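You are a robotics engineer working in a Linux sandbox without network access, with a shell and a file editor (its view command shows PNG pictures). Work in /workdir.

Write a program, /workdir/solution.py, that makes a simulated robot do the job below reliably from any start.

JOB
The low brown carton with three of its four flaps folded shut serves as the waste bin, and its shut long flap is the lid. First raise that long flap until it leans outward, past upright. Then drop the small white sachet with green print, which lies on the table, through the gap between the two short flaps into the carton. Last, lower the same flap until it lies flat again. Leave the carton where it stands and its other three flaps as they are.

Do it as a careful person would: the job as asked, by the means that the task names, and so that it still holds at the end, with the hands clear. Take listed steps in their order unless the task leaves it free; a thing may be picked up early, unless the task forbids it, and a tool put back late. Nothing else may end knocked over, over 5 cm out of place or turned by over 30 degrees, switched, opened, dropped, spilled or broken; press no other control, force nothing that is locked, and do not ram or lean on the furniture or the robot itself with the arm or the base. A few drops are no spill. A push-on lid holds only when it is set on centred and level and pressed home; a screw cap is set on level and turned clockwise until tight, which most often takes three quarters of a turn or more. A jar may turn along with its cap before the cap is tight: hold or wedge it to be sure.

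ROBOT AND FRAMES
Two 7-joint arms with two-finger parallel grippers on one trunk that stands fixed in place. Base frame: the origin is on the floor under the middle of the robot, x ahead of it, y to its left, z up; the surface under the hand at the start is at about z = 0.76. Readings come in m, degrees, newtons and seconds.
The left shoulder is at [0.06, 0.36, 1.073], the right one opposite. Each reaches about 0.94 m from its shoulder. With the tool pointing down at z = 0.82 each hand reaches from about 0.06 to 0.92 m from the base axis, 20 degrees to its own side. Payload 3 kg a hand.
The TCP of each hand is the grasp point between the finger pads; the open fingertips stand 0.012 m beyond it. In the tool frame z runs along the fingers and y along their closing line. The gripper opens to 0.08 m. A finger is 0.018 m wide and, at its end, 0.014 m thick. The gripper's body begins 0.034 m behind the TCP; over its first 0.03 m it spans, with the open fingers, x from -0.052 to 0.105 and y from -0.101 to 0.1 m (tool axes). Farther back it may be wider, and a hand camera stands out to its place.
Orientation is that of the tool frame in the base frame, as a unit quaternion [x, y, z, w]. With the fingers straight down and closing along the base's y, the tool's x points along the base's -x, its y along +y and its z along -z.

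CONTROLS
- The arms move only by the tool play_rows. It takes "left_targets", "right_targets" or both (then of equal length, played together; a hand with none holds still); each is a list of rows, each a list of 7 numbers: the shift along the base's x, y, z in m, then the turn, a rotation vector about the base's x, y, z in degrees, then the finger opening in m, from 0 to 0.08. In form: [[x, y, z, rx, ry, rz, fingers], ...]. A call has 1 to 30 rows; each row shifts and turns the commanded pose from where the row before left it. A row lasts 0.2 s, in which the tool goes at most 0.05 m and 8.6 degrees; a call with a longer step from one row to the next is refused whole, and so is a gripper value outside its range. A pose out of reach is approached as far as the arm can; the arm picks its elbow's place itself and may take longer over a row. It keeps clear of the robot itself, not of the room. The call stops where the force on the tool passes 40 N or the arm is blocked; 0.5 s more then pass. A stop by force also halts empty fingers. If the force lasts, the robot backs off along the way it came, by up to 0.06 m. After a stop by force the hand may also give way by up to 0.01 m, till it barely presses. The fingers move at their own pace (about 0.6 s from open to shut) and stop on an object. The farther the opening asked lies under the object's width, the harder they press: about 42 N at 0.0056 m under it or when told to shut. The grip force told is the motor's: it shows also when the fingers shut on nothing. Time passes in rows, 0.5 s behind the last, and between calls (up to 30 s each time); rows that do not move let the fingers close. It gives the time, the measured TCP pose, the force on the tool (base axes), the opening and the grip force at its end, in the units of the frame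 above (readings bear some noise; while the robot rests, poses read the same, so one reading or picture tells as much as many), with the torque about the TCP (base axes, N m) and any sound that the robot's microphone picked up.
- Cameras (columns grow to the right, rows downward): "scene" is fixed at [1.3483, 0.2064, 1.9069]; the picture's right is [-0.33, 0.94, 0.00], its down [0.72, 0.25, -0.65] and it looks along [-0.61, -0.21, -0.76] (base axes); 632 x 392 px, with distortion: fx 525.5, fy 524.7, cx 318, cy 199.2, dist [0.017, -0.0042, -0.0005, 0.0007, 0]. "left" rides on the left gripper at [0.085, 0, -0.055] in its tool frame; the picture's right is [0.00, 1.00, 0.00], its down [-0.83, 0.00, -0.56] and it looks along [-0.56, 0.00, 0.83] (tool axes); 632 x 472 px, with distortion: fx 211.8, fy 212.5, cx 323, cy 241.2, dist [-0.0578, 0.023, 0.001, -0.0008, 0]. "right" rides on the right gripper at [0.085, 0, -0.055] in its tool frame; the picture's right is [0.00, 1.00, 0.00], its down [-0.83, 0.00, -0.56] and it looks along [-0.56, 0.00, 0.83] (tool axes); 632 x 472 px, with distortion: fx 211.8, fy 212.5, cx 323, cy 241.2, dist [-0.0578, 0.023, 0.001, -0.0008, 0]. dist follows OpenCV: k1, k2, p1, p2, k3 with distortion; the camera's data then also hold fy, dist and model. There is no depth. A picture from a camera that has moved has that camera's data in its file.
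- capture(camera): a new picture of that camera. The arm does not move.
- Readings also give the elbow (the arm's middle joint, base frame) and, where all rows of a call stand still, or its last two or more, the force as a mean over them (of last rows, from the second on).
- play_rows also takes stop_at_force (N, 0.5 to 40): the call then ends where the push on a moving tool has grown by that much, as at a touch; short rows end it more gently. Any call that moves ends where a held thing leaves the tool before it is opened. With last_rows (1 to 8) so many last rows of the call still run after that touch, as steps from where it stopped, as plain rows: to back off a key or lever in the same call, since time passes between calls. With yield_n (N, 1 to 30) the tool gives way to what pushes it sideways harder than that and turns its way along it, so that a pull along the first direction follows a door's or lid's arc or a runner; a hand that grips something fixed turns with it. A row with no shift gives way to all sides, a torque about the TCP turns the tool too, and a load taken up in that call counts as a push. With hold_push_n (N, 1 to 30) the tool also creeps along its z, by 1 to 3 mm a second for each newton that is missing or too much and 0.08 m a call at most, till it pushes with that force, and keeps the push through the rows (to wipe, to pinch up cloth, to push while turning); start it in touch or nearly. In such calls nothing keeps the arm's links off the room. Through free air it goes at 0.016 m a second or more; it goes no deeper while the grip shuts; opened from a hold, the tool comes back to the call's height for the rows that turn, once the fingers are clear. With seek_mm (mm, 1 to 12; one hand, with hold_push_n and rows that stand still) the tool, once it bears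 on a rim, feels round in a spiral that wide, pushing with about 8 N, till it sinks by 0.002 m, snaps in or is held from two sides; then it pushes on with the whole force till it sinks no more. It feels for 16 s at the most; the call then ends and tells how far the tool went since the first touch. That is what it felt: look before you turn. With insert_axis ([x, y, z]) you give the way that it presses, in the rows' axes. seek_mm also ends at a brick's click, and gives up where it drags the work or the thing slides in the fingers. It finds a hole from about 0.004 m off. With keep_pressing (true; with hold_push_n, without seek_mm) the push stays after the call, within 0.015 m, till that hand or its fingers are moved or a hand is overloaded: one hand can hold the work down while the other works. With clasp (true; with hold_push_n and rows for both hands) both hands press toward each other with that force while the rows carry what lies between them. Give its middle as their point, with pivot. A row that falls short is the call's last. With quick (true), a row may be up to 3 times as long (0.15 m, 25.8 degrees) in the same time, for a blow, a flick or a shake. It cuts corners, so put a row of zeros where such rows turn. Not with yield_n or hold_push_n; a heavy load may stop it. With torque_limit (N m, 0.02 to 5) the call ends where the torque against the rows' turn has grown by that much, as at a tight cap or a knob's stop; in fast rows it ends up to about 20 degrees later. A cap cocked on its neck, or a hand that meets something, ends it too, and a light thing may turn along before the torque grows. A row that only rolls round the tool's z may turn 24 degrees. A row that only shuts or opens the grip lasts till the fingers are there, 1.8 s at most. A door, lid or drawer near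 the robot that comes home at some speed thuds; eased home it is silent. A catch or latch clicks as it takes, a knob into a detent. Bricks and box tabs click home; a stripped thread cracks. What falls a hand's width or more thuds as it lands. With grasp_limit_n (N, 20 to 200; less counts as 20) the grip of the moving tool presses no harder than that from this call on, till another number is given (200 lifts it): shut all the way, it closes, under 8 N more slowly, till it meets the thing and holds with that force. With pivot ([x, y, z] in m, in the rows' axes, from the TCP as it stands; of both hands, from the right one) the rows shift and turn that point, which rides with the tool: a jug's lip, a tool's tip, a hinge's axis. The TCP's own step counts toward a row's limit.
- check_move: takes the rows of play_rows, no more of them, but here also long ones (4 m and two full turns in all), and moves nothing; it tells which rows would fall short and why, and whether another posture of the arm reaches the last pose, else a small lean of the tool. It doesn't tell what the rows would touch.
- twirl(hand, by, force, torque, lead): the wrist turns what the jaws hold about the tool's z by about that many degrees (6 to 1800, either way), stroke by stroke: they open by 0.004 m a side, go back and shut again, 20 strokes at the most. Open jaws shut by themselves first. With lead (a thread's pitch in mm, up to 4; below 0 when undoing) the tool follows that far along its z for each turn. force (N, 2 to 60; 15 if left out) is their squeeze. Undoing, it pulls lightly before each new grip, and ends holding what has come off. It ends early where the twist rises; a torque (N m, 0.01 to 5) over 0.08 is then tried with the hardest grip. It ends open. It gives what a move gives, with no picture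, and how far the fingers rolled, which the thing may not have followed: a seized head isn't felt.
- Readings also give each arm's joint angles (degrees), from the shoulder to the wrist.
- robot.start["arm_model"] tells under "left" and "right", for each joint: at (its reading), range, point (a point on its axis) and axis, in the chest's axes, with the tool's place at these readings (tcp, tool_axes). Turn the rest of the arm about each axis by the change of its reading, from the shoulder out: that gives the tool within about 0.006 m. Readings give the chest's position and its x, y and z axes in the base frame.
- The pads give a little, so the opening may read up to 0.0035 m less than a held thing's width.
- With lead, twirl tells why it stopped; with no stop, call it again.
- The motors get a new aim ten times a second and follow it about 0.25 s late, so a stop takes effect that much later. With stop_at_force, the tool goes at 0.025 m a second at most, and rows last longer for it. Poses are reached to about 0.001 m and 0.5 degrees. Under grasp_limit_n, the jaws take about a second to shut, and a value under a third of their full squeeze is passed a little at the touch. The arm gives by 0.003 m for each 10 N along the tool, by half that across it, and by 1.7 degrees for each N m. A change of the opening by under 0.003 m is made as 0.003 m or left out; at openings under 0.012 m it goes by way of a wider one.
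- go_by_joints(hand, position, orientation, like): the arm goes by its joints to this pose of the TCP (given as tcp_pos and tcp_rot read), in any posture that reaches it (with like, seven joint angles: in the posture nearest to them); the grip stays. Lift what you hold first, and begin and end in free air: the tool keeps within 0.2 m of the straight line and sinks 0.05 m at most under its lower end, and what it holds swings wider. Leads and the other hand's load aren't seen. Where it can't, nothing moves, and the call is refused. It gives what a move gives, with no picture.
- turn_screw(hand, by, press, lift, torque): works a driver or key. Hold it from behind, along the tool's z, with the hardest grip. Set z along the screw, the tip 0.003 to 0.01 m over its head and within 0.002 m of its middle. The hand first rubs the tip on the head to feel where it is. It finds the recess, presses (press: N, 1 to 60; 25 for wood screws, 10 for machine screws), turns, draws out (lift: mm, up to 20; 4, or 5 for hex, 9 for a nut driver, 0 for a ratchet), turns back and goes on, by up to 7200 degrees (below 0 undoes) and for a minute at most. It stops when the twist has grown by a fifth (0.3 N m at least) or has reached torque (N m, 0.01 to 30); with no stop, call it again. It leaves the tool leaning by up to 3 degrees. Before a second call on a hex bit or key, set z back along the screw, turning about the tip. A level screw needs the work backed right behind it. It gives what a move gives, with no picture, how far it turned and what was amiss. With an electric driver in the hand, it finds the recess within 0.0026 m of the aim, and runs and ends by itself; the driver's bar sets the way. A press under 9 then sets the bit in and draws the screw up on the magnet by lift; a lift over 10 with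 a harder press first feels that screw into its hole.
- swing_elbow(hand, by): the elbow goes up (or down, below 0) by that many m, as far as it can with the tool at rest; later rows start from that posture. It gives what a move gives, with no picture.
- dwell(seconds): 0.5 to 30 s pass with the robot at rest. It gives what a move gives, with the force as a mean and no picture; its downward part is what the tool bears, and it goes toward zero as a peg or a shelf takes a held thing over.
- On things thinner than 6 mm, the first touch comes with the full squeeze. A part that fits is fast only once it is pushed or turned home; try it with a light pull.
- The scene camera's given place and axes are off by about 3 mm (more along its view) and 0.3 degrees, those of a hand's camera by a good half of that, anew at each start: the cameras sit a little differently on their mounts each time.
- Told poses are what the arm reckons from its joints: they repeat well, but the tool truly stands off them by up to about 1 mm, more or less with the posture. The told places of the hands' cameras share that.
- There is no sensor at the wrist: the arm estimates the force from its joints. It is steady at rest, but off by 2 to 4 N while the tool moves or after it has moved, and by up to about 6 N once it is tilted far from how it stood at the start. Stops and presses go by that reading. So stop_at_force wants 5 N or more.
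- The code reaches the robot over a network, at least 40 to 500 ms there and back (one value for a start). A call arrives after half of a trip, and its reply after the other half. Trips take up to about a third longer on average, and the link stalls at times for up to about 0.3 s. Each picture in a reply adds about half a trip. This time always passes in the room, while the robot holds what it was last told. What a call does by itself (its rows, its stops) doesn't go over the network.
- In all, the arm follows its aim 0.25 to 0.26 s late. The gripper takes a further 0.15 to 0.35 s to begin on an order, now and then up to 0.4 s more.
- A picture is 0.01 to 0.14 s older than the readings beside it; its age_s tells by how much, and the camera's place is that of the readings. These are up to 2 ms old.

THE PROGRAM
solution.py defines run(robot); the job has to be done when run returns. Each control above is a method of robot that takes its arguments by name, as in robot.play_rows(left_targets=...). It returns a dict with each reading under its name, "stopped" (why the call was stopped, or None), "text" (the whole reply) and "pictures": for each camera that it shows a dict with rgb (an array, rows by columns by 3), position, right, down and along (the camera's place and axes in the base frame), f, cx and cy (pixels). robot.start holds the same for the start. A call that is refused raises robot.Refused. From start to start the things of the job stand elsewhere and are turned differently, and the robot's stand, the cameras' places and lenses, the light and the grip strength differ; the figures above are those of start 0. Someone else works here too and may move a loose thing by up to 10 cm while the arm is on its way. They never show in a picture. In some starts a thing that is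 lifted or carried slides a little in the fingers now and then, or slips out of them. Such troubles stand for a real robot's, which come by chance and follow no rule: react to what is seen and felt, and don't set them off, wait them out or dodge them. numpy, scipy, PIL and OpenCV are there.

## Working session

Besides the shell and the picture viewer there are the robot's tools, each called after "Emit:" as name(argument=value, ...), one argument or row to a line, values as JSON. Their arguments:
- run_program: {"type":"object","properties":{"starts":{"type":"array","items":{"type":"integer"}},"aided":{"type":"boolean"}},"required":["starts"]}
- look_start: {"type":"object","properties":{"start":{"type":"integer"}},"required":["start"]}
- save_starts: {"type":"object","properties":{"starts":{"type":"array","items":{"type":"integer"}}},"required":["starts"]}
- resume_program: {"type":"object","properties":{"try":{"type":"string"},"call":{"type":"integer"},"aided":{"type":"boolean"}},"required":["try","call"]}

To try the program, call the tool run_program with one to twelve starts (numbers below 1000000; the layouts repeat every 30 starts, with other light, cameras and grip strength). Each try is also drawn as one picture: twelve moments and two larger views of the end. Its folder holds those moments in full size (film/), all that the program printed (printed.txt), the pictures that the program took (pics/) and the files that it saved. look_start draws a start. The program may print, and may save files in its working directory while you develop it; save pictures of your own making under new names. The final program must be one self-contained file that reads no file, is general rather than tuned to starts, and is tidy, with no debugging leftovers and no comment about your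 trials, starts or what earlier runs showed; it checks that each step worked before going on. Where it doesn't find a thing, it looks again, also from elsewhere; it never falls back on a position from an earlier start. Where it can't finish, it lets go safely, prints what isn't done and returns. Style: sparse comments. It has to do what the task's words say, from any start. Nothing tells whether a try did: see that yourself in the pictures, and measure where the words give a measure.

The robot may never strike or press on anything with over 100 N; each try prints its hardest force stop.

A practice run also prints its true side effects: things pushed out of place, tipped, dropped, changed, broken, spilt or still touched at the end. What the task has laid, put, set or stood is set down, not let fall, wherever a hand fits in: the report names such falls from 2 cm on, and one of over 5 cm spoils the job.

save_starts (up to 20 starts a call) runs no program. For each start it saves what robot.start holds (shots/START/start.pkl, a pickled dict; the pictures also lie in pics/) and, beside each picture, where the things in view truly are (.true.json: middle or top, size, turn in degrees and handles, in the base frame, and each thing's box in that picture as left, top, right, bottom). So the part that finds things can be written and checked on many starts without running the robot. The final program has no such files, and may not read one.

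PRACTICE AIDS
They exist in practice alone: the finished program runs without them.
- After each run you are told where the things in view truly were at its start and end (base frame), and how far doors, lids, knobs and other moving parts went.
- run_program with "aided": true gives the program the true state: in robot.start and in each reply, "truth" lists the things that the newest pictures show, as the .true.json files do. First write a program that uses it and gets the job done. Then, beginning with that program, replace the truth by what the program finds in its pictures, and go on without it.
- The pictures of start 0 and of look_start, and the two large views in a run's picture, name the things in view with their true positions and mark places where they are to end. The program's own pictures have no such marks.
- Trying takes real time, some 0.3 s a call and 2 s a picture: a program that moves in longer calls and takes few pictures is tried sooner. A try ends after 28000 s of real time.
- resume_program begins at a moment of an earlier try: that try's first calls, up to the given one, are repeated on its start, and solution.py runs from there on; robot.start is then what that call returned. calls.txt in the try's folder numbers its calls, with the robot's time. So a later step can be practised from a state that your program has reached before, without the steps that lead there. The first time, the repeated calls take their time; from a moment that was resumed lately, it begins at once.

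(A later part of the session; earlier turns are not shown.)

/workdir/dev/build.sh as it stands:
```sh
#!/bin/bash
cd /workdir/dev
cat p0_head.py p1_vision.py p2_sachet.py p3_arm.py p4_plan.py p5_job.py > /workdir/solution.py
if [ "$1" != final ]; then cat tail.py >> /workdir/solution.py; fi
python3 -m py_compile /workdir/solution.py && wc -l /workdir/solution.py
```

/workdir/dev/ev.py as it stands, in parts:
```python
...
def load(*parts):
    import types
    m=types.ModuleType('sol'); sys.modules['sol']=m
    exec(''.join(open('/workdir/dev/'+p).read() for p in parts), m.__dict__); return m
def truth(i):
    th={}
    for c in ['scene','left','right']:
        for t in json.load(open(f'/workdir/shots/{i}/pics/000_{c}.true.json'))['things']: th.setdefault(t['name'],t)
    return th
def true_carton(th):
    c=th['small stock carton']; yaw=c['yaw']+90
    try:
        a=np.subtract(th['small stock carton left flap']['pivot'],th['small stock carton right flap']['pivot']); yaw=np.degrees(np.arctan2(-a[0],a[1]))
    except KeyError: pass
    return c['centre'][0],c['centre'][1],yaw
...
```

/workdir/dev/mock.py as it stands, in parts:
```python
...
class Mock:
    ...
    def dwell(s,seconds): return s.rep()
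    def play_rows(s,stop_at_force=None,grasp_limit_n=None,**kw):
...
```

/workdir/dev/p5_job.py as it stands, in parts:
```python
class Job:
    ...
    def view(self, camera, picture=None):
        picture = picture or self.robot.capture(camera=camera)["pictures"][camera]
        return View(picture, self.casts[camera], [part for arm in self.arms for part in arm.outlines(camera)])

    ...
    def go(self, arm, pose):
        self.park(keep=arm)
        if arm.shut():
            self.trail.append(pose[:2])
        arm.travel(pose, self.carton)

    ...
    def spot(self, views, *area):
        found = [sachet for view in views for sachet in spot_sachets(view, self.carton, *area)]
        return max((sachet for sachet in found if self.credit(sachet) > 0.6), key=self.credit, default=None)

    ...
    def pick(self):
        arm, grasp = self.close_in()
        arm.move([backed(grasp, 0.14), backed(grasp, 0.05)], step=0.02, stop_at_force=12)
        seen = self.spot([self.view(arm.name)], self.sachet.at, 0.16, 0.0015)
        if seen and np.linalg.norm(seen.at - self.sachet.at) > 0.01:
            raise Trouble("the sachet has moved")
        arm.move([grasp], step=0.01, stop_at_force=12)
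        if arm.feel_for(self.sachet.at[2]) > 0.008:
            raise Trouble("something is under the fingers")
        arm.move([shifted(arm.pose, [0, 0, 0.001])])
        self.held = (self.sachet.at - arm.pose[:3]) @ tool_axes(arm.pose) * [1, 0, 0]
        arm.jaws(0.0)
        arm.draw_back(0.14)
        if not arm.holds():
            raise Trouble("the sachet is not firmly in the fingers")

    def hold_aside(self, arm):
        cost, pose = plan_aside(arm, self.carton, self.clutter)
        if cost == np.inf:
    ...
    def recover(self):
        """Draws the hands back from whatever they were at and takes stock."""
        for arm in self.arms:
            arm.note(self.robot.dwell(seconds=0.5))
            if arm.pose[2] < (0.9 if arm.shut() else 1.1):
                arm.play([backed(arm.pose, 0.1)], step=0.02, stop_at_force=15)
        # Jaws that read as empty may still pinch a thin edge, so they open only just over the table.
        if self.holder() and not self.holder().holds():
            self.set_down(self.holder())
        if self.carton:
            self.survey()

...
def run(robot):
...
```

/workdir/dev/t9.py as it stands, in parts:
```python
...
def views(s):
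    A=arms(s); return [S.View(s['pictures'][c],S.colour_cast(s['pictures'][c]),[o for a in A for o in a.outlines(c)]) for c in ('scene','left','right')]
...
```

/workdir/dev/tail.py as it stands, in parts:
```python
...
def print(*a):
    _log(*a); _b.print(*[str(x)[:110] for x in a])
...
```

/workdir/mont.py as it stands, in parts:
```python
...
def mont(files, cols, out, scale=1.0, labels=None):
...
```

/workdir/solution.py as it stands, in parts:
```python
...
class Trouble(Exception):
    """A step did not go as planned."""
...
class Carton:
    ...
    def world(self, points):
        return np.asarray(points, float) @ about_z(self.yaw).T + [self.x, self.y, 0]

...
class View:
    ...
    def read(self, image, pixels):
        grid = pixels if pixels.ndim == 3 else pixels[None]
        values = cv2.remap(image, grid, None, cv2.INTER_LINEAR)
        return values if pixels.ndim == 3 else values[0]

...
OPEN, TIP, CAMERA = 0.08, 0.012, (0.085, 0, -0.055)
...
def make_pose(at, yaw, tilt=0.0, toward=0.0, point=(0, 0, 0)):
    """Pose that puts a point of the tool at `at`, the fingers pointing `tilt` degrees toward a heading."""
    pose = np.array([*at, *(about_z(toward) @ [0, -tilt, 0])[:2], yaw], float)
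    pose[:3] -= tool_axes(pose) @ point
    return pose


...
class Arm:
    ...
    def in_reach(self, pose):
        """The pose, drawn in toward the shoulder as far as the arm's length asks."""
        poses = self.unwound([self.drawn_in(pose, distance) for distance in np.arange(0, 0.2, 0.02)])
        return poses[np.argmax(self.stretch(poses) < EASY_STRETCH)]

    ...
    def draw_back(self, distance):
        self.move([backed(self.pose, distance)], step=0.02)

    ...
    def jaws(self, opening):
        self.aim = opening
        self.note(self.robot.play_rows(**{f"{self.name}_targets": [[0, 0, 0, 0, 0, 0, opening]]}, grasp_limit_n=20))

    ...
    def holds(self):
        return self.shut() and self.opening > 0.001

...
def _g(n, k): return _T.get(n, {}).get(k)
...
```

View /workdir/runs/010_start7017/film.png

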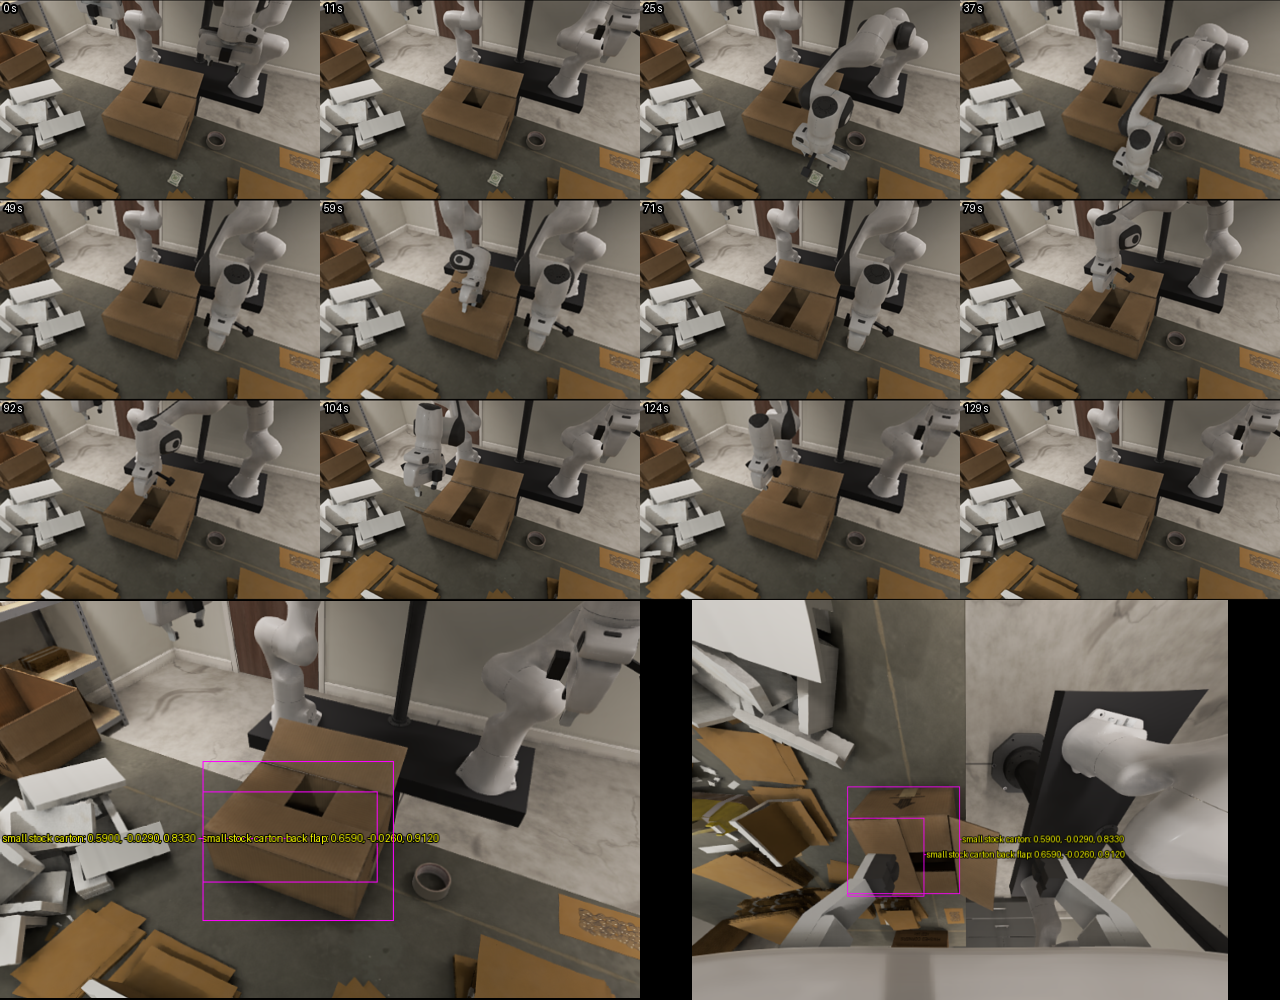

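```bash
cd /workdir; grep -A22 "> pick" runs/010_start8008/log.txt | cut -c1-170; grep thud runs/010_start8008/log.txt | cut -c1-200; ls runs/010_start8008/pics | grep png | tr '\n' ' '; echo; grep -A14 "> drop" runs/010_start4043/log.txt | cut -c1-150;  ls runs/010_start4043/pics | grep png | tr '\n' ' '; cat mont.py
```

```text
> pick
> close_in
   #16 l t38.4 n13 [0.7928, 0.1399, 1.031] F[-0.9, 1.0, -1.1] o0.08 J[20, 46, -6, 56, 4, 78, -78]  
  locate_carton True 0.6156 -0.1469 -0.4 lid 30.0 
  spot [0.8  0.14 0.76] yaw 176 [0.06  0.048] 1.27  
   #19 l t40.8 n3 [0.8007, 0.1404, 0.9199] F[-0.2, 3.3, -3.1] o0.08 J[19, 52, -5, 62, 4, 67, -79]  
  locate_carton True 0.6138 -0.1479 -0.7 lid 30.0 
  spot [0.8  0.14 0.76] yaw 176 [0.06  0.048] 1.29  
  grasp left [  0.8     0.14    0.78    0.      0.    -93.945] clear 0.039
   #22 l t46.9 n6 [0.8, 0.1398, 0.8295] F[-1.4, 0.2, -0.3] o0.08 J[20, 59, -6, 62, 6, 59, -80]  
  spot [0.8   0.141 0.76 ] yaw 176 [0.06  0.047] 1.30  
   #24 l t49.8 n5 [0.8, 0.139, 0.7804] F[0.2, 0.1, -0.2] o0.08 J[20, 65, -5, 60, 5, 56, -80]  
   #25 l t51.9 n8 [0.8006, 0.139, 0.7723] F[-1.7, -0.7, -0.4] o0.08 J[20, 66, -5, 58, 5, 56, -79] stopped in row 8 (left hand): touch 
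  touch 0.0001
   #26 l t52.7 n1 [0.7998, 0.1386, 0.7732] F[-1.0, -0.2, -1.0] o0.08 J[20, 66, -5, 59, 5, 56, -79]  
   #27 l t56.9 n1 [0.7999, 0.1386, 0.7732] F[-1.0, -0.1, -1.1] o0.0018 J[20, 66, -5, 59, 5, 56, -79]  
   #28 l t59.1 n8 [0.7998, 0.1384, 0.9124] F[-0.1, 0.2, -2.2] o0.0018 J[20, 52, -5, 62, 4, 66, -79]  
> drop
   #29 l t60.9 n4 [0.7035, 0.1671, 0.9799] F[-0.3, 1.1, -3.3] o0.0016 J[21, 26, -5, 95, 2, 58, -79]  
   #30 l t63.3 n9 [0.6142, -0.1481, 1.0408] F[-0.9, 2.9, -1.6] o0.0018 J[42, 41, 1, 62, -1, 76, -48]  
  locate_carton True 0.6180 -0.1481 -0.4 lid 30.0 
   #33 l t70.0 n8 [0.6179, -0.1499, 0.9003] F[-2.4, 2.1, -1.2] o0.0014 J[43, 49, 0, 70, 0, 62, -48]  
   #34 l t71.5 n1 [0.618, -0.1499, 0.9004] F[-2.5, 2.1, -1.2] o0.08 J[43, 49, 0, 70, 0, 62, -48]  
   #45 r t103.1 n23 [0.6071, -0.2459, 0.9285] F[-4.3, -0.5, 3.2] o0.0796 J[-41, 24, 54, 121, -24, 50, -61] stopped in row 23 (right hand): touch ['heard: thud']
000_left.png 000_right.png 000_scene.png 004_scene.png 005_right.png 006_left.png 009_right.png 010_scene.png 016_scene.png 017_right.png 018_left.png 021_left.png 022_scene.png 024_left.png 025_scene.png 028_left.png 038_left.png 039_scene.png 049_right.png 051_right.png 052_scene.png 060_scene.png 061_right.png 062_left.png 
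> drop
   #29 l t65.5 n2 [0.7607, 0.2038, 0.9796] F[-0.4, -0.5, -0.6] o0.007 J[18, 35, -7, 82, 5, 64, -82]  
   #30 l t67.8 n8 [0.633, -0.0457, 1.0401] F[-0.6, 1.4, -1.4] o0.007 J[38, 29, -3, 82, 2, 69, -55]  
   #31 l t68.9 n2 [0.6665, -0.0708, 1.0406] F[-0.6, -0.5, -0.7] o0.007 J[37, 39, -3, 66, 2, 75, -55]  
  locate_carton True 0.6646 -0.0676 0.2 lid 30.0 
   #34 l t76.8 n8 [0.6638, -0.067, 0.9006] F[-0.5, -1.1, -1.6] o0.0068 J[38, 45, -4, 77, 3, 58, -56]  
   #35 l t78.3 n1 [0.6643, -0.067, 0.9002] F[-0.7, -0.9, -1.6] o0.0796 J[38, 45, -4, 77, 3, 58, -56]  
   #37 l t81.9 n6 [0.665, -0.0666, 1.0195] F[-1.3, -0.7, -1.1] o0.0796 J[37, 39, -3, 70, 2, 72, -56]  
> find_sachet
   #38 l t85.6 n15 [0.42, 0.4194, 1.2206] F[-0.6, -0.4, -0.8] o0.0796 J[20, -38, -21, 130, -13, 87, -86]  
   #39 r t89.1 n14 [0.6647, 0.0042, 0.9793] F[0.9, -1.0, -1.1] o0.0801 J[15, 41, 26, 75, -27, 77, -45]  
  spot [ 0.624 -0.067  0.76 ] yaw 103 [0.055 0.022] 1.98 inside 
> lower_lid
   #41 r t92.5 n7 [0.8196, -0.1652, 1.1012] F[0.5, 0.7, -1.1] o0.0801 J[-4, 34, 27, 76, -26, 52, -62]  
  locate_carton True 0.6629 -0.0685 0.4 lid 30.0 
000_left.png 000_right.png 000_scene.png 004_scene.png 005_right.png 006_left.png 009_right.png 010_scene.png 018_scene.png 019_right.png 020_left.png 023_left.png 024_scene.png 026_left.png 027_scene.png 030_left.png 042_left.png 043_scene.png 053_right.png 055_right.png 056_scene.png 065_scene.png 066_right.png 067_left.png import sys, cv2, numpy as np
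def mont(files, cols, out, scale=1.0, labels=None):
    ims=[cv2.imread(f) if isinstance(f,str) else f for f in files]
    if scale!=1: ims=[cv2.resize(i,None,fx=scale,fy=scale,interpolation=cv2.INTER_AREA if scale<1 else cv2.INTER_CUBIC) for i in ims]
    h=max(i.shape[0] for i in ims); w=max(i.shape[1] for i in ims)
    rows=(len(ims)+cols-1)//cols
    M=np.zeros((rows*h,cols*w,3),np.uint8)
    for k,i in enumerate(ims):
        i=i.copy()
        if labels: cv2.putText(i,str(labels[k]),(4,16),0,0.55,(0,255,255),2)
        M[k//cols*h:k//cols*h+i.shape[0],k%cols*w:k%cols*w+i.shape[1]]=i
    cv2.imwrite(out,M)
```

```bash
cd /workdir; python3 - <<'E'
from mont import *
import glob
f=['runs/010_start8008/pics/028_left.png','runs/010_start8008/pics/038_left.png','runs/010_start8008/pics/049_right.png','runs/010_start4043/pics/030_left.png','runs/010_start4043/pics/042_left.png','runs/010_start4043/pics/053_right.png']
ims=[cv2.imread(x)[110:400,170:480] for x in f]
mont(ims,3,'v/a.png',1.4,[x[14:18]+x[23:] for x in f])
E
```

```text
(no output)
```

View /workdir/v/a.png

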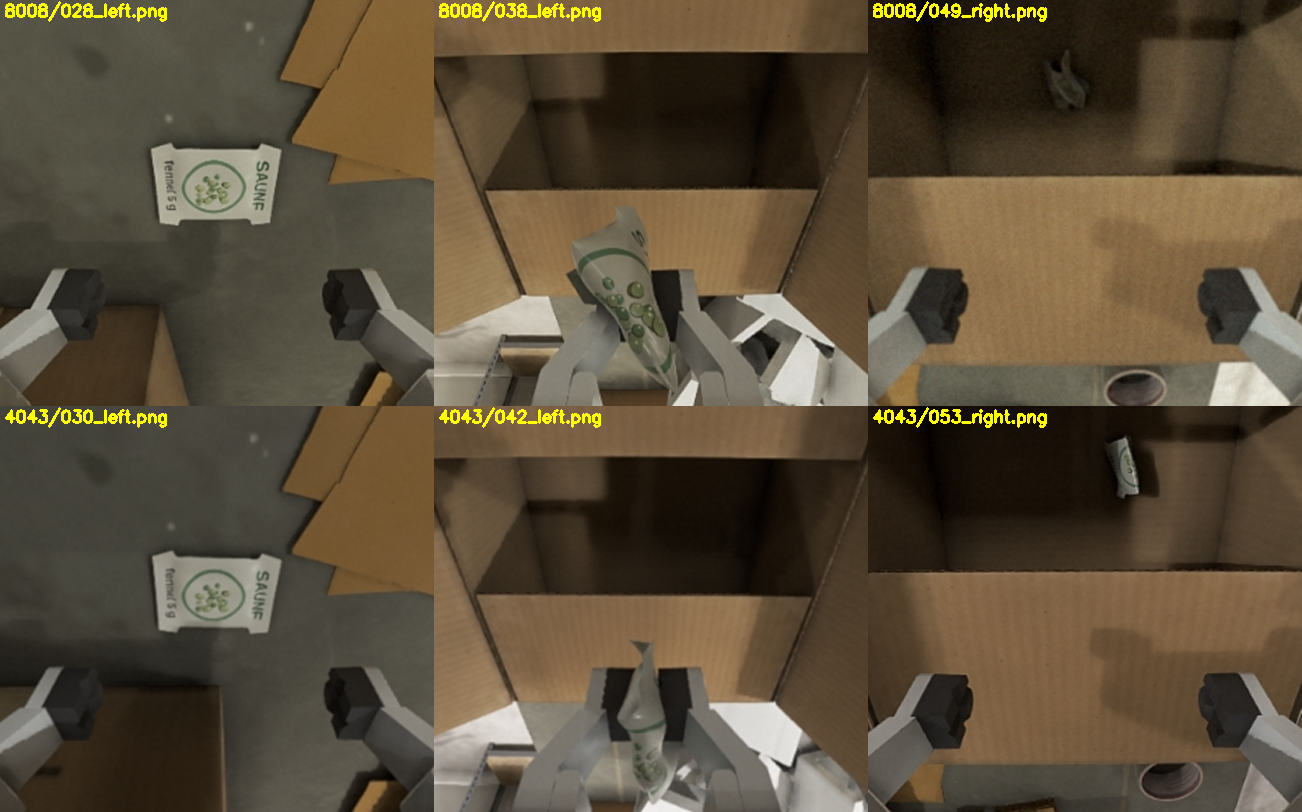

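```bash
cd /workdir/dev; python3 - <<'E'
s=open('p5_job.py').read()
s=s.replace('''        arm.draw_back(0.14)
        if not arm.holds():
            raise Trouble("the sachet is not firmly in the fingers")
''','''        arm.draw_back(0.14)
        # Jaws that read as empty may still pinch a thin edge, so the camera decides.
        if not arm.holds() and self.spot([self.view(arm.name)], self.sachet.at, 0.1, 0.0015):
            arm.jaws(OPEN)
            raise Trouble("the fingers missed the sachet")
''')
s=s.replace('''        # Jaws that read as empty may still pinch a thin edge, so they open only just over the table.
''','')
open('p5_job.py','w').write(s)
E
cat > inject.py <<'E'


# ---- development: injected drops ----
_INJ = __TABLE__
def _scenario():
    c = _g('small stock carton', 'centre')
    for (x, y), v in _INJ.items():
        if abs(c[0] - x) < 0.002 and abs(c[1] - y) < 0.002: return v
_done = []
def _inject(job, arm, when):
    sc = _scenario()
    if _done or not sc or sc[0] != when: return
    _done.append(1)
    pose = make_pose(job.carton.world(sc[1]), job.carton.yaw - arm.side * 90)
    job.go(arm, arm.in_reach(pose))
    arm.jaws(OPEN); job.robot.dwell(seconds=1); arm.jaws(0.0)
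    raise Trouble(f"injected drop {sc}")
_drop, _aside = Job.drop, Job.hold_aside
def _d(self, arm): _inject(self, arm, "drop"); return _drop(self, arm)
def _a(self, arm): _inject(self, arm, "aside"); return _aside(self, arm)
Job.drop, Job.hold_aside = _d, _a
E
cat > mkinj.py <<'E'
from ev import *
import subprocess
T=eval(sys.argv[1]); subprocess.run(['/workdir/dev/build.sh'])
tab={tuple(truth(i)['small stock carton']['centre'][:2]):v for i,v in T.items()}
open('/workdir/solution.py','a').write(open('/workdir/dev/inject.py').read().replace('__TABLE__',repr(tab)))
E
python3 mkinj.py "{7:('drop',(0,0.12,1.0)), 8:('drop',(0.02,0.23,0.97)), 10:('aside',(0.1,0.29,0.92)), 4:('drop',(0.09,0.17,1.02)), 28:('drop',(0.05,0.3,0.96)), 24:('aside',(0.07,0.12,1.0))}"
```

```text
1105 /workdir/solution.py
```

Emit:
run_program(
  starts=[67,68,70,64,88,84],
  aided=true,
)

```text
start 67: the program ran to its end; ended at 187 s after 80 calls; force stops 0; side effects: none; picture: runs/011_start67/film.png
truly, at the start (base frame, m): small stock carton back flap middle [0.617, -0.145, 0.912], turned to -90.0 degrees (shut -90.0, open 60.0); fennel sachet middle [0.701, 0.142, 0.763]; small stock carton middle [0.548, -0.146, 0.833], turned -89.0 degrees; small stock carton left flap middle [0.547, -0.028, 0.907], turned to -90.0 degrees (shut -90.0, open 60.0); small stock carton right flap middle [0.549, -0.265, 0.907], turned to -90.0 degrees (shut -90.0, open 60.0); small stock carton front flap middle [0.352, -0.148, 0.946], turned to 60.0 degrees (shut -90.0, open 60.0); small kraft card middle [0.654, 0.478, 0.852], turned -90.0 degrees; thin parcel tape roll middle [0.45, 0.25, 0.778], turned -90.0 degrees; medium kraft card middle [0.673, 0.494, 0.85], turned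 -81.0 degrees; medium kraft card middle [0.674, 0.496, 0.849], turned -79.0 degrees; medium kraft card middle [0.675, 0.498, 0.848], turned -85.0 degrees; medium kraft card middle [0.672, 0.494, 0.842], turned -82.0 degrees; medium kraft card middle [0.671, 0.499, 0.846], turned -79.0 degrees; medium kraft card middle [0.673, 0.497, 0.839], turned -80.0 degrees
truly, at the end (base frame, m): small stock carton back flap middle [0.617, -0.145, 0.912], turned to -90.0 degrees (shut -90.0, open 60.0); small stock carton middle [0.548, -0.146, 0.833], turned -89.0 degrees; small stock carton right flap middle [0.549, -0.265, 0.907], turned to -90.0 degrees (shut -90.0, open 60.0); small stock carton front flap middle [0.352, -0.148, 0.946], turned to 60.0 degrees (shut -90.0, open 60.0); small kraft card middle [0.654, 0.478, 0.852], turned -90.0 degrees
truly, parts that move: small stock carton back flap turns from -90 (shut) to 60 (open) degrees: -90 at the start, -90 to 29.6 on the way, -90 at the end; small stock carton left flap turns from -90 (shut) to 60 (open) degrees: -90 at the start, -90 to -90 on the way, -90 at the end; small stock carton right flap turns from -90 (shut) to 60 (open) degrees: -90 at the start, -90 to -90 on the way, -90 at the end; small stock carton front flap turns from -90 (shut) to 60 (open) degrees: 60 at the start, 60 to 60 on the way, 60 at the end
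Setback: injected drop ('drop', (0, 0.12, 1.0))

start 68: the program ran to its end; ended at 190 s after 82 calls; force stops 0; side effects: none; picture: runs/011_start68/film.png
truly, at the start (base frame, m): small stock carton back flap middle [0.541, -0.073, 0.912], turned to -90.0 degrees (shut -90.0, open 60.0); fennel sachet middle [0.751, 0.142, 0.763]; small stock carton middle [0.472, -0.072, 0.833], turned -91.0 degrees; small stock carton left flap middle [0.474, 0.046, 0.907], turned to -90.0 degrees (shut -90.0, open 60.0); small stock carton right flap middle [0.47, -0.191, 0.907], turned to -90.0 degrees (shut -90.0, open 60.0); thin parcel tape roll middle [0.5, 0.25, 0.778], turned -90.0 degrees; small kraft card middle [0.704, 0.478, 0.852], turned -90.0 degrees; medium kraft card middle [0.723, 0.494, 0.85], turned -81.0 degrees; medium kraft card middle [0.724, 0.496, 0.849], turned -79.0 degrees; medium kraft card middle [0.725, 0.498, 0.848], turned -85.0 degrees; medium kraft card middle [0.721, 0.499, 0.846], turned -79.0 degrees; medium kraft card middle [0.722, 0.494, 0.842], turned -82.0 degrees; medium kraft card middle [0.719, 0.499, 0.841], turned -81.0 degrees; medium kraft card middle [0.723, 0.497, 0.839], turned -80.0 degrees
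truly, at the end (base frame, m): small stock carton back flap middle [0.541, -0.073, 0.912], turned to -90.0 degrees (shut -90.0, open 60.0); small stock carton middle [0.472, -0.072, 0.833], turned -91.0 degrees; small stock carton right flap middle [0.471, -0.191, 0.907], turned to -90.0 degrees (shut -90.0, open 60.0)
truly, parts that move: small stock carton back flap turns from -90 (shut) to 60 (open) degrees: -90 at the start, -90 to 31.2 on the way, -90 at the end; small stock carton left flap turns from -90 (shut) to 60 (open) degrees: -90 at the start, -90 to -90 on the way, -90 at the end; small stock carton right flap turns from -90 (shut) to 60 (open) degrees: -90 at the start, -90 to -90 on the way, -90 at the end; small stock carton front flap turns from -90 (shut) to 60 (open) degrees: 60 at the start, 60 to 60 on the way, 60 at the end
Setback: injected drop ('drop', (0.02, 0.23, 0.97))

start 70: the program ran to its end; ended at 158 s after 80 calls; force stops 0; side effects: none; picture: runs/011_start70/film.png
truly, at the start (base frame, m): small stock carton back flap middle [0.597, -0.091, 0.912], turned to -90.0 degrees (shut -90.0, open 60.0); fennel sachet middle [0.801, 0.142, 0.763]; small stock carton middle [0.528, -0.089, 0.833], turned -92.0 degrees; small stock carton right flap middle [0.524, -0.208, 0.907], turned to -90.0 degrees (shut -90.0, open 60.0); small stock carton left flap middle [0.532, 0.029, 0.907], turned to -90.0 degrees (shut -90.0, open 60.0); small stock carton front flap middle [0.332, -0.083, 0.946], turned to 60.0 degrees (shut -90.0, open 60.0); thin parcel tape roll middle [0.55, 0.25, 0.778], turned -90.0 degrees
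truly, at the end (base frame, m): small stock carton back flap middle [0.597, -0.091, 0.912], turned to -90.0 degrees (shut -90.0, open 60.0); small stock carton middle [0.528, -0.089, 0.833], turned -92.0 degrees; small stock carton right flap middle [0.524, -0.208, 0.907], turned to -90.0 degrees (shut -90.0, open 60.0); small stock carton front flap middle [0.332, -0.083, 0.946], turned to 60.0 degrees (shut -90.0, open 60.0)
truly, parts that move: small stock carton back flap turns from -90 (shut) to 60 (open) degrees: -90 at the start, -90 to 32.1 on the way, -90 at the end; small stock carton right flap turns from -90 (shut) to 60 (open) degrees: -90 at the start, -90 to -90 on the way, -90 at the end; small stock carton left flap turns from -90 (shut) to 60 (open) degrees: -90 at the start, -90 to -90 on the way, -90 at the end; small stock carton front flap turns from -90 (shut) to 60 (open) degrees: 60 at the start, 60 to 60 on the way, 60 at the end
Setback: injected drop ('aside', (0.1, 0.29, 0.92))

start 64: the program ran to its end; ended at 226 s after 106 calls; force stops 0; side effects: none; picture: runs/011_start64/film.png
truly, at the start (base frame, m): small stock carton back flap middle [0.695, -0.164, 0.912], turned to -90.0 degrees (shut -90.0, open 60.0); fennel sachet middle [0.801, 0.092, 0.763]; small stock carton middle [0.626, -0.16, 0.833], turned -93.0 degrees; small stock carton right flap middle [0.619, -0.278, 0.907], turned to -90.0 degrees (shut -90.0, open 60.0); small stock carton front flap middle [0.43, -0.148, 0.946], turned to 60.0 degrees (shut -90.0, open 60.0); small stock carton left flap middle [0.633, -0.042, 0.907], turned to -90.0 degrees (shut -90.0, open 60.0)
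truly, at the end (base frame, m): small stock carton back flap middle [0.695, -0.164, 0.912], turned to -90.0 degrees (shut -90.0, open 60.0); small stock carton middle [0.626, -0.16, 0.833], turned -93.0 degrees; small stock carton front flap middle [0.431, -0.148, 0.946], turned to 60.0 degrees (shut -90.0, open 60.0); small stock carton right flap middle [0.619, -0.278, 0.907], turned to -90.0 degrees (shut -90.0, open 60.0)
truly, parts that move: small stock carton back flap turns from -90 (shut) to 60 (open) degrees: -90 at the start, -90 to 31.6 on the way, -90 at the end; small stock carton right flap turns from -90 (shut) to 60 (open) degrees: -90 at the start, -90 to -90 on the way, -90 at the end; small stock carton front flap turns from -90 (shut) to 60 (open) degrees: 60 at the start, 60 to 60 on the way, 60 at the end; small stock carton left flap turns from -90 (shut) to 60 (open) degrees: -90 at the start, -90 to -90 on the way, -90 at the end
Setback: injected drop ('drop', (0.09, 0.17, 1.02))
Setback: no room to take the sachet

start 88: the program ran to its end; ended at 191 s after 83 calls; force stops 0; side effects: none; picture: runs/011_start88/film.png
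truly, at the start (base frame, m): small stock carton back flap middle [0.686, -0.145, 0.912], turned to -90.0 degrees (shut -90.0, open 60.0); fennel sachet middle [0.801, 0.142, 0.763]; small stock carton middle [0.617, -0.145, 0.833], turned -90.0 degrees; small stock carton front flap middle [0.421, -0.144, 0.946], turned to 60.0 degrees (shut -90.0, open 60.0); small stock carton right flap middle [0.617, -0.264, 0.907], turned to -90.0 degrees (shut -90.0, open 60.0); small stock carton left flap middle [0.617, -0.027, 0.907], turned to -90.0 degrees (shut -90.0, open 60.0); thin parcel tape roll middle [0.55, 0.25, 0.778], turned -90.0 degrees
truly, at the end (base frame, m): small stock carton back flap middle [0.686, -0.145, 0.912], turned to -90.0 degrees (shut -90.0, open 60.0); small stock carton middle [0.617, -0.145, 0.833], turned -90.0 degrees; small stock carton front flap middle [0.421, -0.144, 0.946], turned to 60.0 degrees (shut -90.0, open 60.0); small stock carton right flap middle [0.617, -0.264, 0.907], turned to -90.0 degrees (shut -90.0, open 60.0)
truly, parts that move: small stock carton back flap turns from -90 (shut) to 60 (open) degrees: -90 at the start, -90 to 32.6 on the way, -90 at the end; small stock carton front flap turns from -90 (shut) to 60 (open) degrees: 60 at the start, 60 to 60 on the way, 60 at the end; small stock carton right flap turns from -90 (shut) to 60 (open) degrees: -90 at the start, -90 to -90 on the way, -90 at the end; small stock carton left flap turns from -90 (shut) to 60 (open) degrees: -90 at the start, -90 to -90 on the way, -90 at the end
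Setback: injected drop ('drop', (0.05, 0.3, 0.96))
Setback: the left hand fell short

start 84: the program ran to its end; ended at 317 s after 145 calls; force stops 0; side effects: none; picture: runs/011_start84/film.png
truly, at the start (base frame, m): small stock carton back flap middle [0.559, -0.113, 0.912], turned to -90.0 degrees (shut -90.0, open 60.0); fennel sachet middle [0.751, 0.192, 0.763]; small stock carton middle [0.49, -0.115, 0.833], turned -88.0 degrees; small stock carton right flap middle [0.494, -0.234, 0.907], turned to -90.0 degrees (shut -90.0, open 60.0); small stock carton left flap middle [0.486, 0.003, 0.907], turned to -90.0 degrees (shut -90.0, open 60.0); small stock carton front flap middle [0.294, -0.122, 0.946], turned to 60.0 degrees (shut -90.0, open 60.0)
truly, at the end (base frame, m): small stock carton back flap middle [0.559, -0.113, 0.912], turned to -90.0 degrees (shut -90.0, open 60.0); small stock carton middle [0.49, -0.115, 0.833], turned -88.0 degrees; small stock carton right flap middle [0.495, -0.234, 0.907], turned to -90.0 degrees (shut -90.0, open 60.0); small stock carton front flap middle [0.295, -0.122, 0.946], turned to 60.0 degrees (shut -90.0, open 60.0)
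truly, parts that move: small stock carton back flap turns from -90 (shut) to 60 (open) degrees: -90 at the start, -90 to 31.8 on the way, -90 at the end; small stock carton right flap turns from -90 (shut) to 60 (open) degrees: -90 at the start, -90 to -90 on the way, -90 at the end; small stock carton left flap turns from -90 (shut) to 60 (open) degrees: -90 at the start, -90 to -90 on the way, -90 at the end; small stock carton front flap turns from -90 (shut) to 60 (open) degrees: 60 at the start, 60 to 60 on the way, 60 at the end
Setback: injected drop ('aside', (0.07, 0.12, 1.0))
Setback: the sachet is not where it was
```

```bash
cd /workdir; cat > dev/brief.py <<'E'
import sys,re
for f in sys.argv[1:]:
    L=open(f).read().split('\n'); k=next((i for i,l in enumerate(L) if 'injected' in l),0); print('==',f); out=[]
    for l in L[k:]:
        if l.startswith('>'): out.append(l[2:])
        elif l.startswith('  spot'):
            m=re.search(r'sachet (\[.*\])',l); out.append('{'+re.sub(r'\s+',' ',l[7:].split('TRUE')[0]).strip()+' T'+(m.group(1) if m else '')+'}')
        elif l.startswith('Setback'): out.append('\n!!'+l[9:50])
        elif l.startswith('  grasp'): out.append(re.sub(r'\s+',' ',l))
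        elif l.startswith('END'): out.append('END '+l[l.find('lid'):])
        elif l.startswith('  touch'): out.append(l.strip())
    print(' '.join(out))
E
python3 dev/brief.py runs/011_start{67,68,70,64,88,84}/log.txt
```

```text
== runs/011_start67/log.txt

!!injected drop ('drop', (0, 0.12, 1.0)) recover set_down hold_aside find_sachet {[ 0.549 -0.024 0.909] yaw 58 [0.045 0.038] 1.29 T[0.553, -0.02, 0.923]} pick close_in {[ 0.555 -0.023 0.909] yaw 83 [0.053 0.028] 1.33 T[0.553, -0.02, 0.923]} {[ 0.556 -0.024 0.909] yaw 88 [0.056 0.025] 1.31 T[0.553, -0.02, 0.923]}  grasp left [ 0.556 -0.024 0.929 0. 0. -92.291] clear 0.008 {[ 0.556 -0.028 0.909] yaw 88 [0.062 0.026] 1.30 T[0.553, -0.02, 0.923]} touch 0.0007 drop find_sachet {[ 0.574 -0.174 0.76 ] yaw 98 [0.047 0.034] 0.88 inside T[0.576, -0.172, 0.781]} lower_lid touch -0.0003 END lid -90.0 sachet [0.576, -0.172, 0.781]
== runs/011_start68/log.txt

!!injected drop ('drop', (0.02, 0.23, 0.97) recover set_down hold_aside find_sachet {[0.477 0.152 0.76 ] yaw 82 [0.061 0.049] 1.00 T[0.477, 0.153, 0.766]} pick close_in {[0.478 0.15 0.76 ] yaw 84 [0.061 0.045] 1.28 T[0.477, 0.153, 0.766]} {[0.479 0.15 0.76 ] yaw 85 [0.063 0.044] 0.87 T[0.477, 0.153, 0.766]}  grasp left [ 0.48 0.163 0.782 -19.913 1.867 -95.356] clear 0.015 {[0.48 0.142 0.76 ] yaw 92 [0.054 0.036] 0.80 T[0.477, 0.153, 0.766]} touch -0.0005 drop find_sachet {[ 0.462 -0.079 0.76 ] yaw 90 [0.052 0.044] 1.03 inside T[0.466, -0.074, 0.774]} lower_lid touch -0.0002 END lid -90.0 sachet [0.466, -0.074, 0.774]
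== runs/011_start70/log.txt

!!injected drop ('aside', (0.1, 0.29, 0.92) recover set_down hold_aside find_sachet {[0.602 0.198 0.76 ] yaw 106 [0.067 0.044] 1.25 T[0.604, 0.194, 0.765]} raise_lid pick close_in {[0.61 0.195 0.76 ] yaw 110 [0.063 0.033] 1.21 T[0.604, 0.194, 0.765]} {[0.609 0.195 0.76 ] yaw 109 [0.064 0.035] 1.22 T[0.604, 0.194, 0.765]}  grasp left [ 0.609 0.195 0.78 0. 0. -70.974] clear 0.030 {[0.612 0.195 0.76 ] yaw 110 [0.066 0.03 ] 1.06 T[0.604, 0.194, 0.765]} touch -0.0001 drop find_sachet {[ 0.519 -0.086 0.76 ] yaw 90 [0.064 0.046] 1.02 inside T[0.52, -0.086, 0.771]} lower_lid touch -0.0003 END lid -90.0 sachet [0.52, -0.086, 0.771]
== runs/011_start64/log.txt

!!injected drop ('drop', (0.09, 0.17, 1.02) recover set_down hold_aside find_sachet {[0.695 0.063 0.76 ] yaw 157 [0.034 0.025] 1.01 T[0.696, 0.054, 0.78]} pick close_in {[0.699 0.05 0.76 ] yaw 85 [0.049 0.028] 1.21 T[0.696, 0.054, 0.78]} {[0.699 0.051 0.76 ] yaw 85 [0.045 0.026] 1.31 T[0.696, 0.054, 0.78]} 
!!no room to take the sachet recover find_sachet {[0.695 0.063 0.76 ] yaw 153 [0.034 0.024] 0.99 T[0.696, 0.054, 0.78]} pick close_in {[0.698 0.049 0.76 ] yaw 87 [0.048 0.026] 1.21 T[0.696, 0.054, 0.78]} {[0.699 0.05 0.76 ] yaw 87 [0.046 0.024] 1.30 T[0.696, 0.054, 0.78]}  grasp left [ 0.699 0.064 0.782 -19.975 0.999 -92.862] clear 0.004 {[0.699 0.051 0.76 ] yaw 85 [0.048 0.025] 1.11 T[0.696, 0.054, 0.78]} touch 0.0002 drop find_sachet {None T[0.584, -0.148, 0.781]} {None T[0.584, -0.148, 0.781]} {None T[0.584, -0.148, 0.781]} {[ 0.573 -0.153 0.76 ] yaw 63 [0.047 0.038] 0.86 inside T[0.584, -0.148, 0.781]} lower_lid touch -0.0002 END lid -90.0 sachet [0.584, -0.148, 0.781]
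== runs/011_start88/log.txt

!!injected drop ('drop', (0.05, 0.3, 0.96)) recover set_down hold_aside 
!!the left hand fell short recover find_sachet {[0.704 0.179 0.76 ] yaw 67 [0.051 0.02 ] 1.17 T[0.705, 0.177, 0.769]} pick close_in {[0.703 0.176 0.76 ] yaw 70 [0.049 0.018] 1.16 T[0.705, 0.177, 0.769]} {[0.704 0.174 0.76 ] yaw 74 [0.05 0.019] 1.17 T[0.705, 0.177, 0.769]}  grasp left [ 0.704 0.174 0.78 0. 0. -105.946] clear 0.056 {[0.704 0.173 0.76 ] yaw 61 [0.058 0.024] 1.15 T[0.705, 0.177, 0.769]} touch 0.0005 drop find_sachet {[ 0.615 -0.129 0.76 ] yaw 98 [0.051 0.026] 0.65 inside T[0.616, -0.13, 0.78]} lower_lid touch -0.0001 END lid -90.0 sachet [0.616, -0.13, 0.78]
== runs/011_start84/log.txt

!!injected drop ('aside', (0.07, 0.12, 1.0) recover set_down hold_aside find_sachet {[ 0.54 -0.015 0.909] yaw 90 [0.066 0.045] 1.20 T[0.543, -0.005, 0.919]} raise_lid pick close_in {None T[0.693, 0.005, 0.764]} 
!!the sachet is not where it was recover find_sachet {[ 0.695 -0.003 0.76 ] yaw 94 [0.063 0.044] 1.30 T[0.693, 0.005, 0.764]} lower_lid touch 0.0004 pick close_in {[0.694 0.004 0.76 ] yaw 97 [0.061 0.046] 1.30 T[0.693, 0.005, 0.764]} {[0.694 0.004 0.76 ] yaw 95 [0.062 0.046] 1.33 T[0.693, 0.005, 0.764]}  grasp left [ 0.694 0.004 0.78 0. 0. -175.236] clear 0.018 {[0.695 0.004 0.76 ] yaw 95 [0.062 0.044] 1.38 T[0.693, 0.005, 0.764]} touch 0.0003 hold_aside raise_lid drop find_sachet {[0.447 0.402 0.76 ] yaw 131 [0.052 0.049] 1.15 T[0.449, 0.402, 0.767]} pick close_in {[0.448 0.404 0.76 ] yaw 130 [0.051 0.048] 1.23 T[0.449, 0.402, 0.767]} {[0.448 0.404 0.76 ] yaw 132 [0.053 0.048] 1.25 T[0.449, 0.402, 0.767]}  grasp left [ 0.448 0.404 0.78 0. 0. -58.366] clear 0.215 {[0.448 0.404 0.76 ] yaw 130 [0.053 0.048] 1.23 T[0.449, 0.402, 0.767]} touch 0.0002 drop find_sachet {[ 0.543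 -0.092 0.76 ] yaw 106 [0.054 0.048] 1.00 inside T[0.542, -0.096, 0.774]} lower_lid touch 0.0006 END lid -90.0 sachet [0.542, -0.096, 0.774]
```

```bash
cd /workdir; awk '/yaw 95 \[0.062 0.044/{f=1} f' runs/011_start84/log.txt | head -34 | grep -v locate_ | sed 's/TRUE.*lid/lid/' | cut -c1-150; echo; grep -A9 "injected" runs/011_start88/log.txt | cut -c1-170; cat > dev/t17.py <<'E'
from ev import *
S=load('p0_head.py','p1_vision.py','p2_sachet.py')
ims=[];lab=[]
for run,sel in (('011_start64',lambda v:v['truth']['fennel sachet']['centre'][1]<-0.14 and v['truth']['fennel sachet']['centre'][2]<0.8 and v['camera']=='right' and v['picture']['position'][2]<1.1),):
    for v in pickle.load(open(f'/workdir/runs/{run}/views.pkl','rb')):
        if sel(v): ims.append(np.ascontiguousarray(v['picture']['rgb'][40:330,170:480,::-1])); lab.append(v['n'])
V=pickle.load(open('/workdir/runs/011_start84/views.pkl','rb'))
for v in V:
    if v['camera']=='left' and 70<v['n']<105: ims.append(np.ascontiguousarray(v['picture']['rgb'][110:400,170:480,::-1])); lab.append('84:%d'%v['n'])
print(lab); mont(ims[:8],4,'/workdir/v/a.png',1.0,lab)
E
cd dev; python3 t17.py
```

```text
  spot [0.695 0.004 0.76 ] yaw 95 [0.062 0.044] 1.38     lid -90.0 sachet [0.693, 0.005, 0.764]
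   #79 l t171.3 n5 [0.6949, 0.0049, 0.7805] F[1.1, 0.1, -2.2] o0.0801 J[56, 62, -37, 78, 41, 54, -165]  
   #80 l t173.4 n8 [0.6943, 0.0045, 0.7724] F[1.0, 0.8, -0.2] o0.0801 J[56, 63, -36, 77, 41, 53, -165] stopped in row 7 (left hand): touch 
  touch 0.0003
   #81 l t174.2 n1 [0.6944, 0.0043, 0.7735] F[0.9, 0.2, -0.7] o0.0801 J[56, 63, -36, 78, 41, 53, -165]  
   #82 l t178.5 n1 [0.6942, 0.0042, 0.7734] F[0.5, 0.4, -1.2] o0.0039 J[56, 63, -36, 78, 41, 53, -166]  
   #83 l t180.8 n8 [0.6935, 0.004, 0.9132] F[1.2, 0.3, -1.9] o0.0034 J[59, 49, -41, 80, 34, 63, -163]  
> hold_aside
   #84 l t183.8 n11 [0.6604, 0.2003, 0.9762] F[-0.3, -0.6, -1.0] o0.0031 J[73, 39, -68, 106, 41, 64, -99]  
> raise_lid
   #85 r t186.5 n10 [0.4465, -0.1251, 0.989] F[-0.2, -3.4, -0.3] o0.0801 J[-23, -29, 60, 164, -10, -1, -40]  
   #88 r t190.3 n1 [0.4542, -0.1127, 0.9898] F[1.8, -2.0, 0.3] o0.0801 J[-26, -28, 63, 162, -11, -1, -40]  
   #91 r t195.8 n10 [0.5164, -0.1113, 0.9127] F[1.3, -2.4, -0.3] o0.0801 J[-76, -29, 107, 152, -15, -15, -34]  
   #92 r t201.8 n26 [0.707, -0.1031, 1.0445] F[0.6, -1.6, -1.5] o0.0801 J[-113, -22, 133, 117, -1, 10, -63]  
   #93 r t204.4 n6 [0.6431, -0.104, 1.122] F[2.0, -2.6, -1.0] o0.0801 J[-77, -1, 101, 123, -37, 23, -38]  
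   #94 r t207.2 n10 [0.4198, -0.4205, 1.2202] F[1.3, -1.7, -1.4] o0.0801 J[-116, 60, 137, 127, -37, 101, -60]  
   #95 r t213.7 n0 [0.4196, -0.4194, 1.2201] F[-0.1, -2.0, -0.5] o0.0801 J[-4, -35, -4, 130, -2, 85, -97]  
  survey False 0.4898 -0.1140 2.4 lid 30.0    lid 31.7 sachet [0.662, 0.184, 0.978]
> drop
   #99 l t216.6 n2 [0.6609, 0.2003, 1.0397] F[-0.7, 0.5, -1.3] o0.0011 J[76, 36, -73, 103, 37, 70, -96]  
   #100 l t219.9 n9 [0.4904, -0.1127, 1.0388] F[-0.3, -0.4, -1.2] o0.0011 J[105, 39, -72, 98, 40, 72, -64]  
   #103 l t227.6 n7 [0.4895, -0.1169, 0.9006] F[0.1, -0.5, -1.4] o0.0006 J[99, 48, -61, 103, 49, 60, -68]  
   #104 l t229.1 n1 [0.4895, -0.1169, 0.9005] F[0.2, -0.5, -1.4] o0.0801 J[99, 48, -61, 103, 48, 60, -68]  
   #106 l t232.8 n7 [0.4896, -0.1169, 1.0204] F[0.3, -1.5, -1.6] o0.0801 J[104, 41, -70, 98, 40, 71, -64]  
> find_sachet
   #107 l t236.5 n15 [0.4211, 0.4199, 1.22] F[1.3, -1.2, -2.1] o0.0801 J[126, 42, -150, 129, 20, 89, -121]  
   #108 l t243.3 n0 [0.4194, 0.4201, 1.2204] F[-0.3, -0.8, -1.4] o0.0801 J[-4, -35, -4, 130, -2, 85, -97]  
  survey False 0.4896 -0.1139 2.2 lid 30.0    lid 31.7 sachet [0.449, 0.402, 0.767]
  spot [0.447 0.402 0.76 ] yaw 131 [0.052 0.049] 1.15     lid 31.7 sachet [0.449, 0.402, 0.767]

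Setback: injected drop ('drop', (0.05, 0.3, 0.96))
> recover
> set_down
> hold_aside
   #35 l t78.3 n1 [0.6567, 0.1754, 0.9763] F[-0.1, -0.9, 0.0] o0.0002 J[27, 19, -10, 108, 4, 53, -76]  
   #36 l t87.2 n21 [0.658, 0.1752, 0.7815] F[0.4, 0.7, 8.1] o0.0 J[25, 39, -8, 109, 9, 33, -78]  
   #37 l t90.4 n1 [0.6586, 0.1746, 0.7832] F[0.0, 1.6, 0.4] o0.0801 J[25, 39, -8, 109, 8, 33, -78]  
   #38 l t92.9 n8 [0.6559, 0.1755, 0.9172] F[0.3, -0.2, -0.1] o0.0801 J[25, 24, -9, 110, 5, 47, -76]  
Setback: the left hand fell short
> recover
[87, 89, 91, '84:72', '84:75', '84:78', '84:98', '84:101']
```

View /workdir/v/a.png

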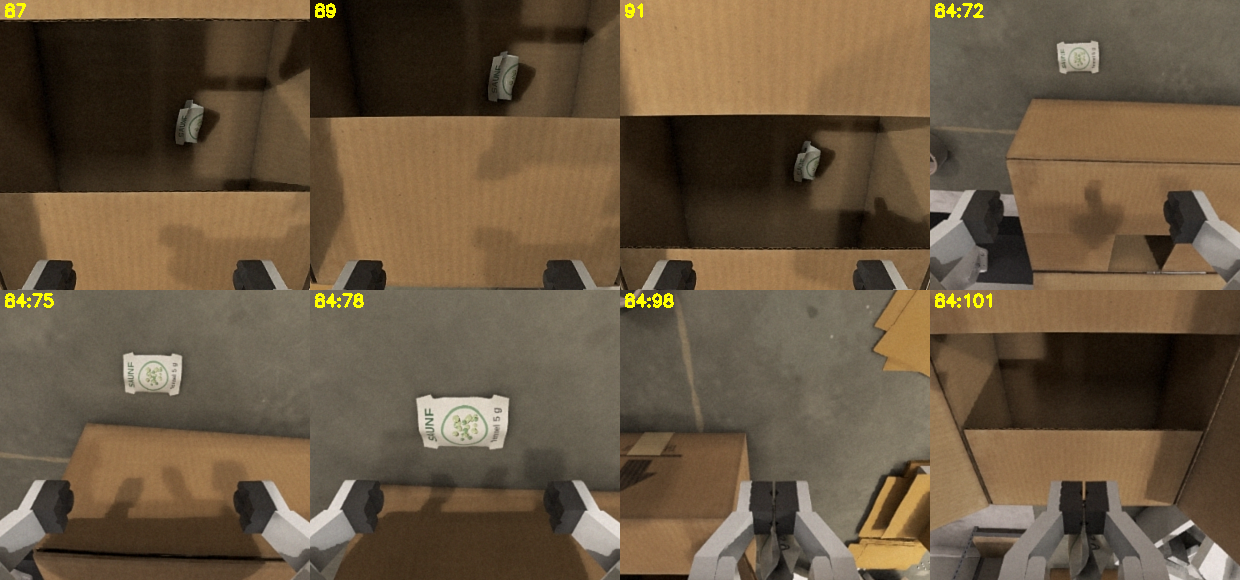

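```bash
cd /workdir; sed -n '101,108p' runs/011_start84/calls.txt | cut -c1-150; cat > solution.py <<'E'
def run(robot):
    def show(tag):
        for c in ("left", "scene"):
            r = robot.capture(camera=c)
            print(tag, c, r["left_tcp_pos"], [t["centre"] for t in r["truth"] if "sachet" in t["name"]])
    show("shut")
    robot.play_rows(left_targets=[[0,0,0,0,0,0,0.08]], grasp_limit_n=20)
    robot.dwell(seconds=1)
    show("open")
    robot.play_rows(left_targets=[[0,0,0.02,0,0,0,0.08]]*6)
    show("up")
E
```

```text
101 220.1 s capture
102 220.3 s capture
103 227.6 s play_rows
104 229.1 s play_rows
105 230.7 s dwell
106 232.8 s play_rows
107 236.5 s play_rows
108 243.3 s go_by_joints
```

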